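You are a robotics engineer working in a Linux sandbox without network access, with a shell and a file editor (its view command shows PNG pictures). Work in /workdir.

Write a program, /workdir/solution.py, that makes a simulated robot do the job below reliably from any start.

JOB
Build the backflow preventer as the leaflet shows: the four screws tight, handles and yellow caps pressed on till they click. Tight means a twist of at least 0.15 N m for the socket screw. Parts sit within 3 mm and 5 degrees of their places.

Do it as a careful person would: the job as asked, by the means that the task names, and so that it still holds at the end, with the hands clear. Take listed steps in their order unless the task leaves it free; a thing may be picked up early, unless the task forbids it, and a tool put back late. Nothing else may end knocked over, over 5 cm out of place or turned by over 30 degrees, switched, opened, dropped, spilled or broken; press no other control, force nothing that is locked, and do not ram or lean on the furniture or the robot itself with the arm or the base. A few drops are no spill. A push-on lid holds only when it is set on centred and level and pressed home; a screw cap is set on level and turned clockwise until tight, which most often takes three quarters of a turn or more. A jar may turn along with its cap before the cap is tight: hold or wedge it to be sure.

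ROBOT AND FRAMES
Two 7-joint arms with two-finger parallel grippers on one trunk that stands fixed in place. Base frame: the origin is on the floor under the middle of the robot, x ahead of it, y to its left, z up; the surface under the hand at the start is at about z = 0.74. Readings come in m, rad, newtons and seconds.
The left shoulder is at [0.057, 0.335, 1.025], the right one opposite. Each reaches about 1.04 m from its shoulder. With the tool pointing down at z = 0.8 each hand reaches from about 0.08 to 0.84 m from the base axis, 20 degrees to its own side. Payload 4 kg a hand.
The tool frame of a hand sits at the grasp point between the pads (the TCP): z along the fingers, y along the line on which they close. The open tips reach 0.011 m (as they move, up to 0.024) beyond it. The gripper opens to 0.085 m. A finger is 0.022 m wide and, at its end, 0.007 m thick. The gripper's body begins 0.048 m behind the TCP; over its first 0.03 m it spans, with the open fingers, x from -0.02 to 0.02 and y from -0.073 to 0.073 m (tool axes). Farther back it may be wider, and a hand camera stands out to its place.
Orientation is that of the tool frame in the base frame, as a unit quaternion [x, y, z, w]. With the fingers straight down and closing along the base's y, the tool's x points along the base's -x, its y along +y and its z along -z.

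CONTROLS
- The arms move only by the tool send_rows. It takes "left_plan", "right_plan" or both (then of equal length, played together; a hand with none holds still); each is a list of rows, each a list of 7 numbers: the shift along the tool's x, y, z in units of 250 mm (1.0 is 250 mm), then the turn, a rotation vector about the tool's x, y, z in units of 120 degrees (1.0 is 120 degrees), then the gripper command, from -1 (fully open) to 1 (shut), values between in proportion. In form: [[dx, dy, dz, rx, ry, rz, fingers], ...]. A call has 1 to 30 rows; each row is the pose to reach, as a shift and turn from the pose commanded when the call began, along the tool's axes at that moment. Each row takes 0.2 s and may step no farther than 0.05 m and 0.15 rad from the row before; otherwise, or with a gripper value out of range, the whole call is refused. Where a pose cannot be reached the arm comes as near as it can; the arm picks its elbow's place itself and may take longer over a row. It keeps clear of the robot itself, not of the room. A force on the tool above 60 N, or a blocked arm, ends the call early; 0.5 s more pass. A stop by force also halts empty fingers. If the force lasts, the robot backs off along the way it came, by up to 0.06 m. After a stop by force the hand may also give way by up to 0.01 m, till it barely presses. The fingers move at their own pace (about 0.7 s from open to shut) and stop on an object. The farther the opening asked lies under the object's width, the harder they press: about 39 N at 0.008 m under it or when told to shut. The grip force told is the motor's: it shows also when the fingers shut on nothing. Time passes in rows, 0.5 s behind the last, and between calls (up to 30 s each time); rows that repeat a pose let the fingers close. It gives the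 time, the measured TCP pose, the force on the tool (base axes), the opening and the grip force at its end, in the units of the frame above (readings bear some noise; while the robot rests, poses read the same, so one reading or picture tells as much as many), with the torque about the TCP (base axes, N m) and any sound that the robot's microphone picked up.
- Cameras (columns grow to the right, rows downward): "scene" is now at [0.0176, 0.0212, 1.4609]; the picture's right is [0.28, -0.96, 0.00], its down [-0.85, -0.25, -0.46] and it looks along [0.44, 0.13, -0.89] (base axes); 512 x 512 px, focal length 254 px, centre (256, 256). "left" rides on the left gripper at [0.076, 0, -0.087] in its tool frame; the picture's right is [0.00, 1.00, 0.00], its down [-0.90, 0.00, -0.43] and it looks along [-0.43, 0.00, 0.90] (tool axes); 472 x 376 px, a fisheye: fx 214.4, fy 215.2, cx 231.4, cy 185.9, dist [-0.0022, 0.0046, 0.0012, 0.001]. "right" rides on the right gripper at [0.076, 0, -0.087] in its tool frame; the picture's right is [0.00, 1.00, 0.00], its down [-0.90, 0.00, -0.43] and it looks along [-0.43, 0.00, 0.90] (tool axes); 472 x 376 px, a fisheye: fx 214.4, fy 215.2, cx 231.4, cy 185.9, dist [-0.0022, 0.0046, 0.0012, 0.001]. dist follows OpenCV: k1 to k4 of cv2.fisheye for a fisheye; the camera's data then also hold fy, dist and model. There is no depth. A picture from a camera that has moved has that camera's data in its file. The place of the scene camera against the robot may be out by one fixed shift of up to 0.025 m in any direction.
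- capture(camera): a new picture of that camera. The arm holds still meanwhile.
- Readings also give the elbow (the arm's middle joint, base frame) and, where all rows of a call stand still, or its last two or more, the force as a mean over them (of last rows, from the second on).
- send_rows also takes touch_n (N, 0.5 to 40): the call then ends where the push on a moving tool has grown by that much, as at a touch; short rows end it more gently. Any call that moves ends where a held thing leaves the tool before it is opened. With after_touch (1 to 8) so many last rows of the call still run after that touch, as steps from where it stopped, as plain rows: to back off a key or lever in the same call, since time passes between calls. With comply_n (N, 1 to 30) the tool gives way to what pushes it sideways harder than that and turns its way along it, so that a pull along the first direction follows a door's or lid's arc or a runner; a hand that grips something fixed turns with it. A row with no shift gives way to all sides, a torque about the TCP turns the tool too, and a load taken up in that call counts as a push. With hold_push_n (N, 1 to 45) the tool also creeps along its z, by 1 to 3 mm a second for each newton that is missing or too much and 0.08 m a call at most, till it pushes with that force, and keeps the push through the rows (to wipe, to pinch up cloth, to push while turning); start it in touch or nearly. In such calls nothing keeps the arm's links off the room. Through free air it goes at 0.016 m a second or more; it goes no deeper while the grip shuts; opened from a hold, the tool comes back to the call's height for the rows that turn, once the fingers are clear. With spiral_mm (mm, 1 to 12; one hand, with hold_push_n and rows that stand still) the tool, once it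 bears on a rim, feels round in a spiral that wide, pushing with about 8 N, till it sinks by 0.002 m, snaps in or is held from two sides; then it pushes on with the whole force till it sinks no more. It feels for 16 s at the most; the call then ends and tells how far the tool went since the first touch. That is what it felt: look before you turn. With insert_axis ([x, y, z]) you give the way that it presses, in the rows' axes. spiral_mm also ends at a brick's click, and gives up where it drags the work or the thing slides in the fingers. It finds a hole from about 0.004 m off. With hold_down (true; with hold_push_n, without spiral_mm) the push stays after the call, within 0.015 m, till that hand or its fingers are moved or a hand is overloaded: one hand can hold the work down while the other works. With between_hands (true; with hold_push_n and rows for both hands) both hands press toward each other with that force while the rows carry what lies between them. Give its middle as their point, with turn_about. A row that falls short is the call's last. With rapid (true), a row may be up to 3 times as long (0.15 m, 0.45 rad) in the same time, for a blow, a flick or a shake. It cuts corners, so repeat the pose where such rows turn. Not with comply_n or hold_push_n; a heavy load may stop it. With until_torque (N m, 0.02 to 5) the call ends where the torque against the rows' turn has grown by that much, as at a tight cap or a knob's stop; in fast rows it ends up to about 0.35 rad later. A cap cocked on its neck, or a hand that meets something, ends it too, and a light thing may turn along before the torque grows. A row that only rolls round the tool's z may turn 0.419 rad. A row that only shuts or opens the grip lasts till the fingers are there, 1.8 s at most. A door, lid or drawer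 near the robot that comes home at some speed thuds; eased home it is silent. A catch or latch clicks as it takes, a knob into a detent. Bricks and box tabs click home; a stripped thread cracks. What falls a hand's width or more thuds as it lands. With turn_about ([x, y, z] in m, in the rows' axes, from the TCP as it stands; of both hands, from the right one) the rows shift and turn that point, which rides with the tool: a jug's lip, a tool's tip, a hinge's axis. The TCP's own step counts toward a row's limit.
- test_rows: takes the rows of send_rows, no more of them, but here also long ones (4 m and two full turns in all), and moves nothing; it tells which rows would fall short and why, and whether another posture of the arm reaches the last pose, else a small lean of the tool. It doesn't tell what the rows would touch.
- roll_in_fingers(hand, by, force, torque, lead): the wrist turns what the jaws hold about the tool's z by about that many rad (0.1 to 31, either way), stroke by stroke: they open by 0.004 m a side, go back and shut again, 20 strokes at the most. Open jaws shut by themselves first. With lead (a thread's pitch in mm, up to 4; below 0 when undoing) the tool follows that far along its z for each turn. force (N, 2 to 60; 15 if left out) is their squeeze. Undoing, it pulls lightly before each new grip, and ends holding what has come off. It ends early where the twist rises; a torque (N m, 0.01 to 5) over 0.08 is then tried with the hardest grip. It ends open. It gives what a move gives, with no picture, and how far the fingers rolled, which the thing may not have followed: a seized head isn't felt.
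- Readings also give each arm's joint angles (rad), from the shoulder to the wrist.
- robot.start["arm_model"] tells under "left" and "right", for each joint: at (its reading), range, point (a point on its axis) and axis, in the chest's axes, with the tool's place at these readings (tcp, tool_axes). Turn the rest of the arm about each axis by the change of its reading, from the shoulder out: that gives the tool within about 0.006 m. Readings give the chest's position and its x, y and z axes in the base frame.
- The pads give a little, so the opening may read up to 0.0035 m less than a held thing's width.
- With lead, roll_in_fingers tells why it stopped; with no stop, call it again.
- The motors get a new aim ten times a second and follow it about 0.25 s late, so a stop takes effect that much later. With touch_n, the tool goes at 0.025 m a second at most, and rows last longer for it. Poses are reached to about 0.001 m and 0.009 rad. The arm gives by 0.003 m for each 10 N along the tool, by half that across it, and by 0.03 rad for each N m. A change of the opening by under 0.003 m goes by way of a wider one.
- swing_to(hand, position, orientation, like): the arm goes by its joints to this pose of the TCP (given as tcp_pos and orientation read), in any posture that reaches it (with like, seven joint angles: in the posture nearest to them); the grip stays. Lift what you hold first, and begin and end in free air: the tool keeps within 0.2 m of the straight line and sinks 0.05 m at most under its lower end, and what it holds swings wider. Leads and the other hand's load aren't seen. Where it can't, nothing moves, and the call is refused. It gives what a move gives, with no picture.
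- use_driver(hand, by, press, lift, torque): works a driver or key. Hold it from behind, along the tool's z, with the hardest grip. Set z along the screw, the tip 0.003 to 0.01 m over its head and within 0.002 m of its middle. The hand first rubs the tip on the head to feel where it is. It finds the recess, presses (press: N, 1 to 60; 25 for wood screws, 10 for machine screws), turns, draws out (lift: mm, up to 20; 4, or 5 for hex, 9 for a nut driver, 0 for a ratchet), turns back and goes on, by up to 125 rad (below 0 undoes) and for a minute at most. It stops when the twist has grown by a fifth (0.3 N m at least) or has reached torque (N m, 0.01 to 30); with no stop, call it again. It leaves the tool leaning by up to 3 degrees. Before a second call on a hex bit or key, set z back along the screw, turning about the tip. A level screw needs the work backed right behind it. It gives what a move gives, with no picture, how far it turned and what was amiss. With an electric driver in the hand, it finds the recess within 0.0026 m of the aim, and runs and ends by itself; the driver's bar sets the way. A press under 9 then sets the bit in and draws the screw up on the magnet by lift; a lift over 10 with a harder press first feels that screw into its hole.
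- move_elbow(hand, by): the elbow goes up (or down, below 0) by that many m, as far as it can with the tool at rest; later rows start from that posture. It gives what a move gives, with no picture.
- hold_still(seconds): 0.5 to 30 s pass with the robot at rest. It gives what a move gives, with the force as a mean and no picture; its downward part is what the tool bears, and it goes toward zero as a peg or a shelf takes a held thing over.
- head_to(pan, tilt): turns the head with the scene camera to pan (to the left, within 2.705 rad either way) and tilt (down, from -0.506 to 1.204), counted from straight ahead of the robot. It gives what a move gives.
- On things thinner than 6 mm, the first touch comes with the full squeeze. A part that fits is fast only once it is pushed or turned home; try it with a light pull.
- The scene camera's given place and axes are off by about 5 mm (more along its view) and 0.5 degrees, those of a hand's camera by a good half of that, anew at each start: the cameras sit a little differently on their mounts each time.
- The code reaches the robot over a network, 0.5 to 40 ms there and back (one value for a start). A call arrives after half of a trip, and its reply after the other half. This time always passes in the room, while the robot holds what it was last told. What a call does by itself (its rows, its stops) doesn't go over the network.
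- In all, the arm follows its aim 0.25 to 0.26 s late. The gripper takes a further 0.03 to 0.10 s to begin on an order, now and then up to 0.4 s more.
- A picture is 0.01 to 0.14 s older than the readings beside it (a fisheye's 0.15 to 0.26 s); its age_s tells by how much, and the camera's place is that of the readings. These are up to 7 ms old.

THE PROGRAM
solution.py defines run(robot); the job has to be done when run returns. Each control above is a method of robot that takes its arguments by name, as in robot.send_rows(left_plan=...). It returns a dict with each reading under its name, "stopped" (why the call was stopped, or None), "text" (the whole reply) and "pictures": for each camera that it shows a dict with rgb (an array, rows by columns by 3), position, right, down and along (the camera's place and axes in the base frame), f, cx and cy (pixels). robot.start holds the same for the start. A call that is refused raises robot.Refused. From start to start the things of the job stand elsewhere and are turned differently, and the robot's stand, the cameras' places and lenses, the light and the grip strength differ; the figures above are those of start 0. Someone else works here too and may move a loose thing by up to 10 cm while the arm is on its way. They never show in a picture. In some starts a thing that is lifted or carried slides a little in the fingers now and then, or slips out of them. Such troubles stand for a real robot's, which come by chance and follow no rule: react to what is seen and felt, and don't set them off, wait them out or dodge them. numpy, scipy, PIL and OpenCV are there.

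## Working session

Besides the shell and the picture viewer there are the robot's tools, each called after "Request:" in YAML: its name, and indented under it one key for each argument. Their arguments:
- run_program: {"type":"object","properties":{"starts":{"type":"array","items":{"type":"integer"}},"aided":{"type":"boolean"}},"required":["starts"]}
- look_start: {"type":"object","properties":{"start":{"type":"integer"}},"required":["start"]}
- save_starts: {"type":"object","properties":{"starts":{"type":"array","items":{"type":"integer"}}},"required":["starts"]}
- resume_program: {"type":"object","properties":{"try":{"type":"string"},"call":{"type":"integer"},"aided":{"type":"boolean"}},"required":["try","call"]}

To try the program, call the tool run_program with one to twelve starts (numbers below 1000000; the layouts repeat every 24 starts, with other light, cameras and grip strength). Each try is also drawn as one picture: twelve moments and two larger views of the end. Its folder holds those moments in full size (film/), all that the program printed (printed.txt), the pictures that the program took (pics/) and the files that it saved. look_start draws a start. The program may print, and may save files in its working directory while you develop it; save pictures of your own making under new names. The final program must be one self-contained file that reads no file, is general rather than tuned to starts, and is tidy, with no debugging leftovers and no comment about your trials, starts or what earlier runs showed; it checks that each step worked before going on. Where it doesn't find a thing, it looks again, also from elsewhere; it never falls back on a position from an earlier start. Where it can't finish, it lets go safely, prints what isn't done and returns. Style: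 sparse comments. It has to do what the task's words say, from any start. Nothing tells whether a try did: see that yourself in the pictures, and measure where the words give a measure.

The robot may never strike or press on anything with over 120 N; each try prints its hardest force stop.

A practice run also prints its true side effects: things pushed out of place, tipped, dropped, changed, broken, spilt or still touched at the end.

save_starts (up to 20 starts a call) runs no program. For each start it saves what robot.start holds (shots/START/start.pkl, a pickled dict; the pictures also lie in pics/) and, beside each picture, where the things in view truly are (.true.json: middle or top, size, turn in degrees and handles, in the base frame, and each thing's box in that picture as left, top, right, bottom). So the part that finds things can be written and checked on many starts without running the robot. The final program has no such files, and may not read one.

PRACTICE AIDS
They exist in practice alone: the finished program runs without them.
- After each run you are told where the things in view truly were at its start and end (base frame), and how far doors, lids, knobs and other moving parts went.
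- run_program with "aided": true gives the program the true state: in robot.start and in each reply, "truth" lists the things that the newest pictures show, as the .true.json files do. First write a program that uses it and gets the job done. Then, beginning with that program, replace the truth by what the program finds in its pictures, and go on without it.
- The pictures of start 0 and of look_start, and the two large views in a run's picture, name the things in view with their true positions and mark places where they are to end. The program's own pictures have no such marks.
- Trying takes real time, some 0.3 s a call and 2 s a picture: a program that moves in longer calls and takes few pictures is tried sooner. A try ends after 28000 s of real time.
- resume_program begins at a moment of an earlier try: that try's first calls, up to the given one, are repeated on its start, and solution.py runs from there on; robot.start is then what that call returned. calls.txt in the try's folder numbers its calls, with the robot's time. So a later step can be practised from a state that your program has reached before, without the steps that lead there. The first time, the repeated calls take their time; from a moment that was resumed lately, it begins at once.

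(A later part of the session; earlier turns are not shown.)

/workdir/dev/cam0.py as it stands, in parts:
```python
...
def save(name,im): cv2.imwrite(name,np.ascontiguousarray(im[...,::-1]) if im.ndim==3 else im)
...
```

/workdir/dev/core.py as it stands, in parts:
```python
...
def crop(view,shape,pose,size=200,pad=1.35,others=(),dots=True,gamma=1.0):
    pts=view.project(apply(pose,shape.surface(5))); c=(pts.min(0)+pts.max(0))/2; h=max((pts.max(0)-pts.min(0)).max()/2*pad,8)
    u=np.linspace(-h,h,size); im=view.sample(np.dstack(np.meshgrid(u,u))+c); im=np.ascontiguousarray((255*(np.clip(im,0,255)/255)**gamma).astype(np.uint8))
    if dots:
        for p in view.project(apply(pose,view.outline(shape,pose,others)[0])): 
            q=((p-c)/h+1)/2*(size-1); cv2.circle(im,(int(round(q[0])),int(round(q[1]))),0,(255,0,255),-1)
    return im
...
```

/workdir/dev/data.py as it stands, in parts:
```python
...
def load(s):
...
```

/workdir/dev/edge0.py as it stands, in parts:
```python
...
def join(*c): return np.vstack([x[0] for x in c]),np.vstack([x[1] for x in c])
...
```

View /tmp/final037.png

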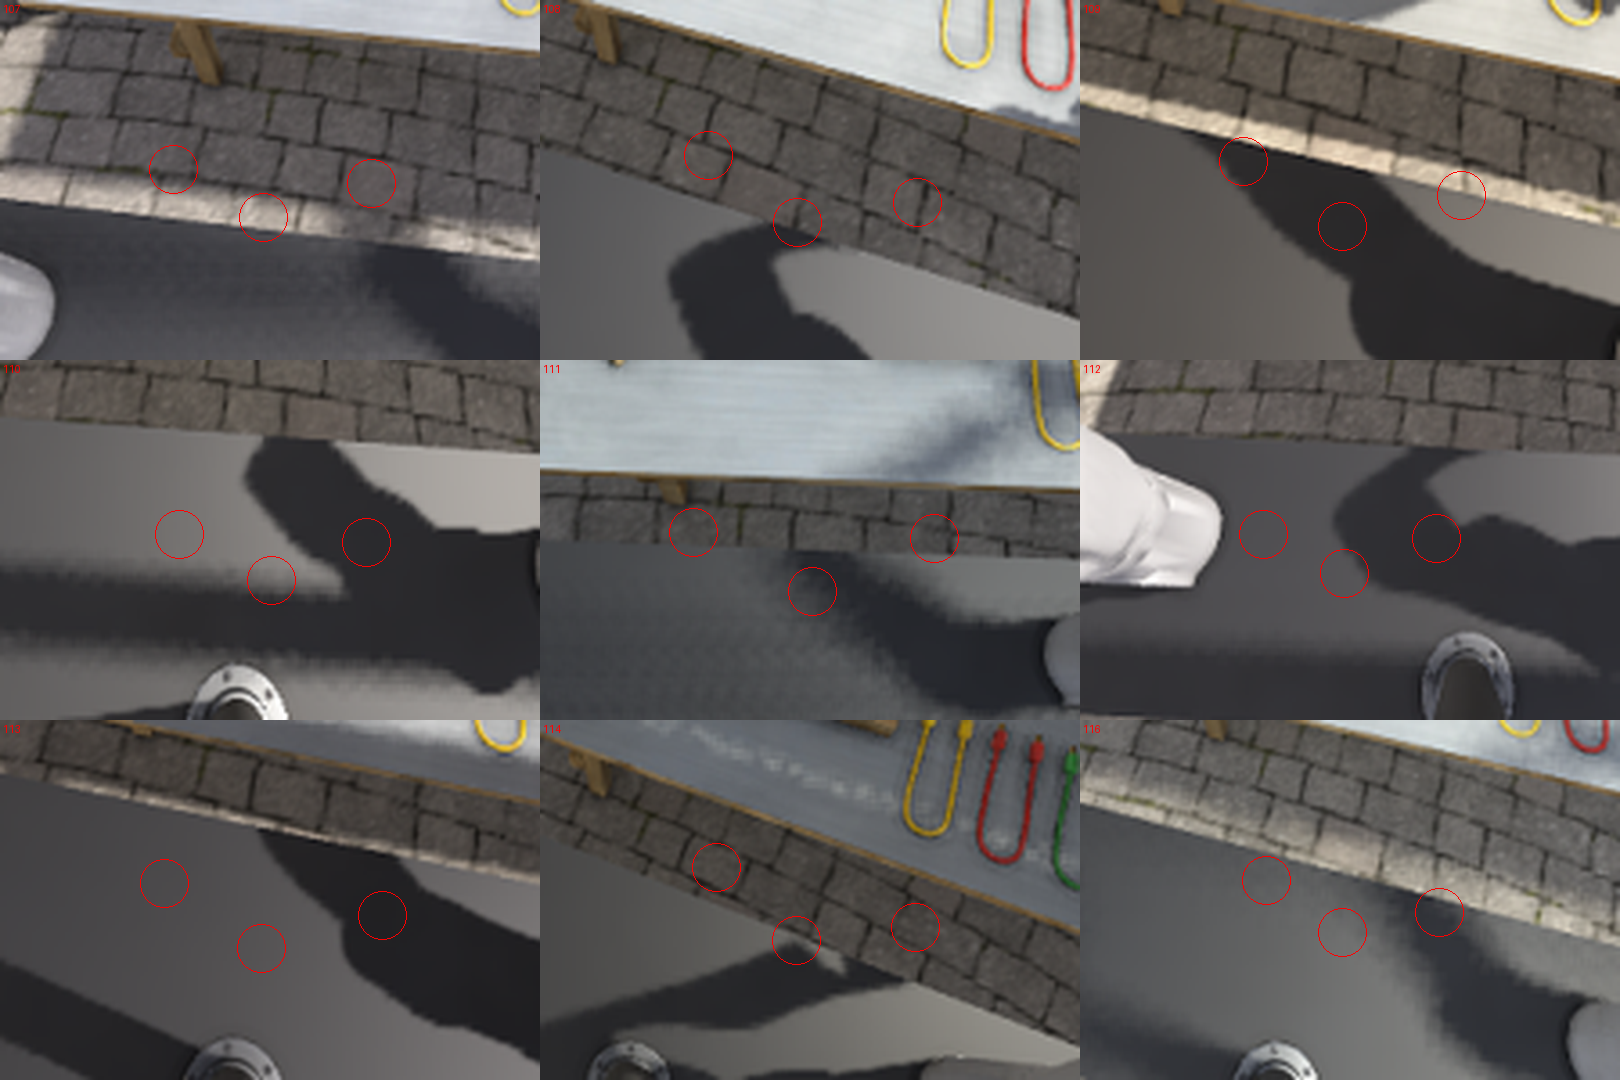

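View /tmp/pick115.png

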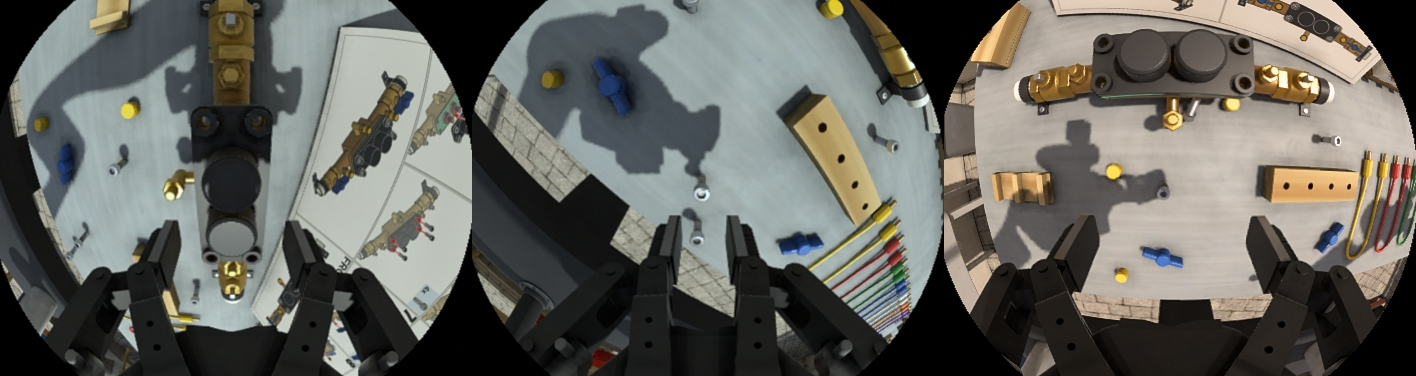

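```bash
cd /workdir; python3 - <<'E'
import glob, json, numpy as np
from PIL import Image, ImageDraw
B={107:(.695,.14),108:(.645,.09),109:(.595,.04),110:(.595,-.01),111:(.545,-.01),112:(.645,.14),113:(.545,.09),114:(.595,.09),116:(.645,.09)}
W=Image.new('RGB',(1620,1080))
for i,(s,b) in enumerate(B.items()):
    c=json.load(open(sorted(glob.glob(f'runs/037_start{s}/pics/*scene.json'))[-1]))
    im=Image.open(sorted(glob.glob(f'runs/037_start{s}/film/*.png'))[-1]).convert('RGB').crop((120,0,520,400)); k=400/512
    def pr(p):
        d=np.array(p)-c['position']; z=d@c['along']; return k*(c['cx']+c['f']*(d@c['right'])/z), k*(c['cy']+c['f']*(d@c['down'])/z)
    u,v=map(int,pr([*b,.8])); w,h=48,32
    t=im.crop((u-w,v-h,u+w,v+h)).resize((540,360),Image.LANCZOS); D=ImageDraw.Draw(t); D.text((3,3),str(s),fill='red')
    for p in ([b[0],b[1]+.09,.806],[b[0],b[1]-.09,.806],[b[0]-.05,b[1],.806]):
        a,e=pr(p); a=(a-u+w)*270/w; e=(e-v+h)*180/h; D.ellipse((a-28,e-28,a+28,e+28),outline='red')
    W.paste(t,(i%3*540,i//3*360))
W.save('/tmp/final037.png')
E
```

```text
(no output)
```

View /tmp/final037.png

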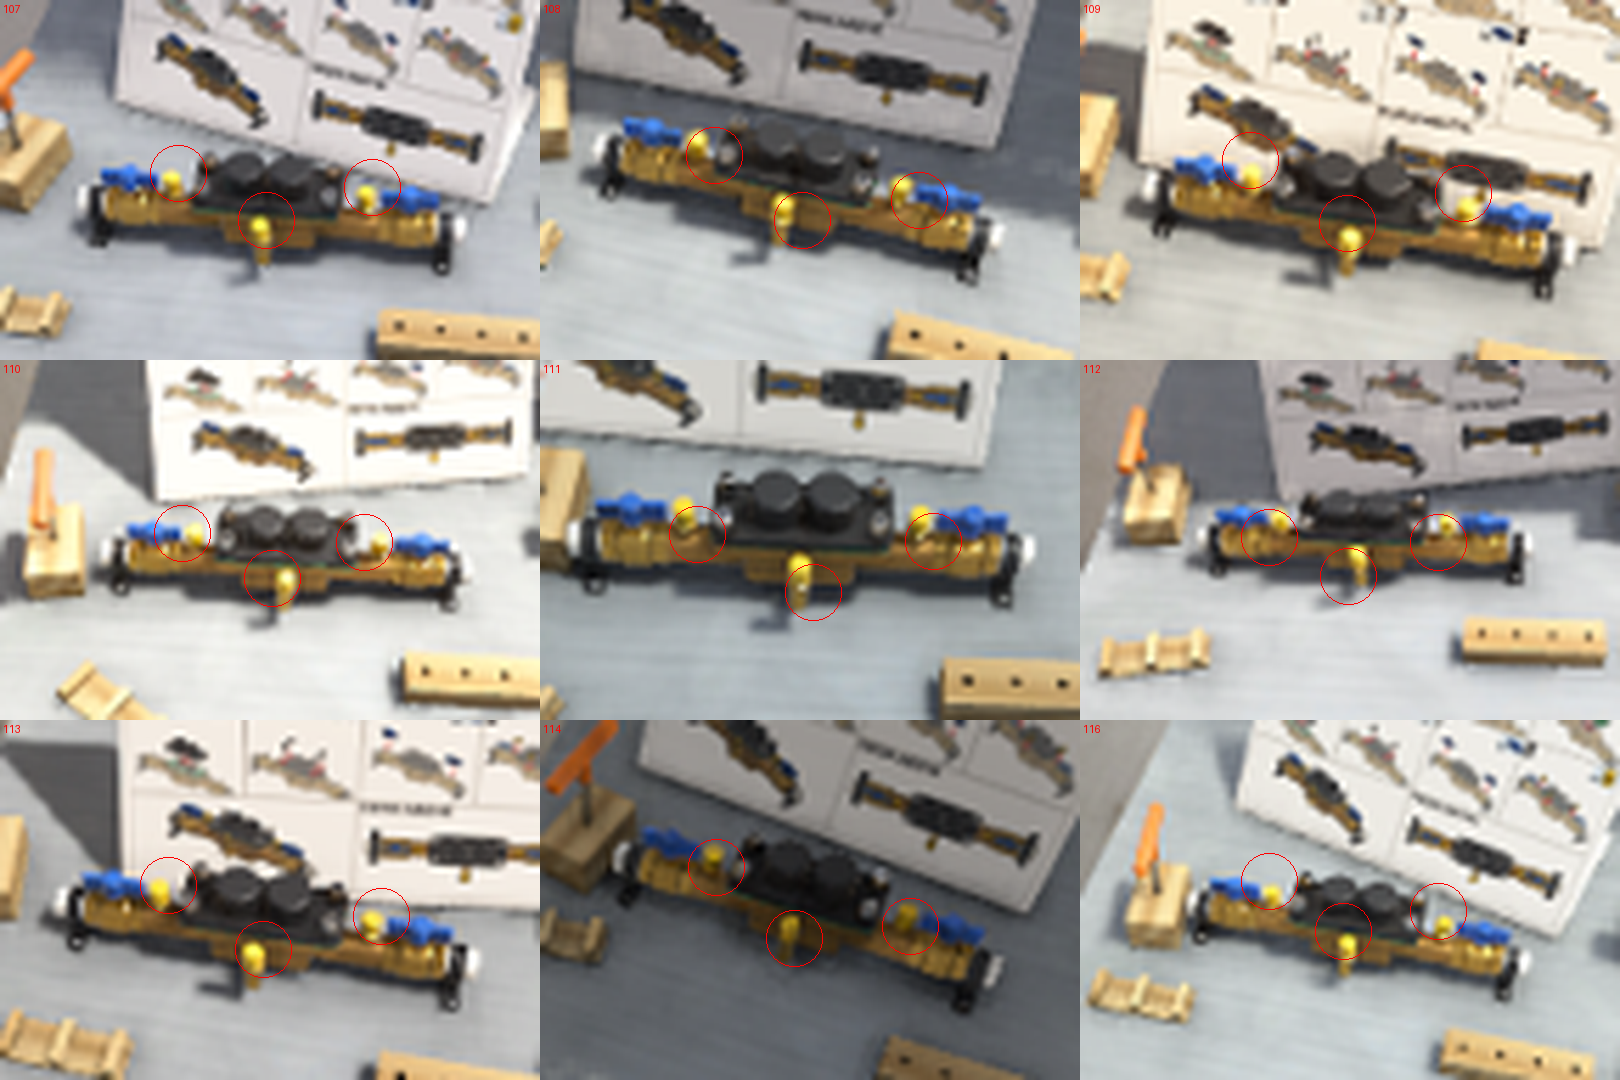

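```bash
cd /workdir; grep -n "TIGHT" solution.py; grep -n -A26 "def tighten_by_hand" solution.py; python3 - <<'E'
import glob, json, numpy as np
B={107:(.695,.14),108:(.645,.09),109:(.595,.04),110:(.595,-.01),111:(.545,-.01),112:(.645,.14),113:(.545,.09),114:(.595,.09),115:(.595,.04),116:(.645,.09)}
for s,b in B.items():
    fs=[f for f in sorted(glob.glob(f'runs/037_start{s}/pics/*.json')) if 'scene' not in f and '/000' not in f]
    P=np.array([json.load(open(f))['position'] for f in fs]); n=[f.split('/')[-1][:3] for f in fs]
    first=(abs(P[:,0]-P[0,0])<.03)&(abs(P[:,2]-P[0,2])<.004)
    print(s,'sweeps begin at pictures',[n[i] for i in range(len(n)-2) if first[i:i+3].all()])
E
cmp solution.py runs/037_start116/solution.py && echo "final file = tested file"
```

```text
1773:SNUG, TIGHT, KEY_TIGHT = 0.1, 0.19, 0.25
2187:        tight = any(self.twist(start, TIGHT) for _ in range(3))
2234:                   until_torque=KEY_TIGHT)
2185:    def tighten_by_hand(self, screw):
2186-        start = self.take_head(screw)
2187-        tight = any(self.twist(start, TIGHT) for _ in range(3))
2188-        return tight
2189-
2190-    def take_key(self, screws):
2191-        block = self.find_block()
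2192-        key = block.pose @ KEY_PLACE
2193-        option = self.bench.key_hold(key, screws)
2194-        arm, hold = option.arm, option.grasp
2195-        self.approach(block, replace(option, grasp=key @ hold), option.width + option.margin)
2196-        key = block.pose @ KEY_PLACE
2197-        x, y, yaw = fit([arm.look()], KEY_BAR, lambda n: key @ at(n[0], n[1], 0, n[2]) @ BAR_ON_KEY, [3, 3, 0.05],
2198-                        (5, 4, 3, 2, 1.5))
2199-        key = key @ at(x, y, 0, yaw)
2200-        self.close_on(block, option, key @ hold)
2201-        key = key @ at(yaw=heading(hold))
2202-        held = inverse(arm.pose) @ key
2203-        held[1, 3] -= (held @ BAR_ON_KEY)[1, 3]
2204-        arm.load = Load(Part(KEY, key), held, option.width)
2205-        arm.move(shifted(arm.pose, 48 * UP), 4)
2206-
2207-    def sight_key(self):
2208-        """Shows the held key to the other hand's camera, to find how it lies in the fingers."""
2209-        arm, load = self.arm, self.arm.load
2210-        other = next(other for other in self.arms if other is not arm)
2211-        station = at(480, 0, self.bench.table[2, 3] + CRUISE, PI)
107 sweeps begin at pictures ['009', '246']
108 sweeps begin at pictures ['009', '127']
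109 sweeps begin at pictures []
110 sweeps begin at pictures ['009', '222', '322', '763']
111 sweeps begin at pictures ['009']
112 sweeps begin at pictures ['518', '568']
113 sweeps begin at pictures []
114 sweeps begin at pictures ['009', '551']
115 sweeps begin at pictures []
116 sweeps begin at pictures ['009', '240']
final file = tested file
```

```bash
cd /workdir; python3 - <<'E'
import re
for s in range(107,117):
    L=[l.split() for l in open(f'runs/037_start{s}/calls.txt')]
    t=''.join({'capture':'c','send_rows':'r'}.get(l[3],'x') for l in L)
    print(s,[L[m.start()][1] for m in re.finditer(r'(?:cr){2}c(?:[rx]{1,3}c)(?:rc){2}',t) if m.start()>70])
E
```

```text
107 ['388.9']
108 ['202.0']
109 []
110 ['380.7', '604.3', '1665.9']
111 []
112 ['1083.2', '1206.7']
113 ['1003.1']
114 ['1121.1']
115 ['344.8', '510.9', '664.8', '844.0', '995.8', '1180.8']
116 ['392.9']
```

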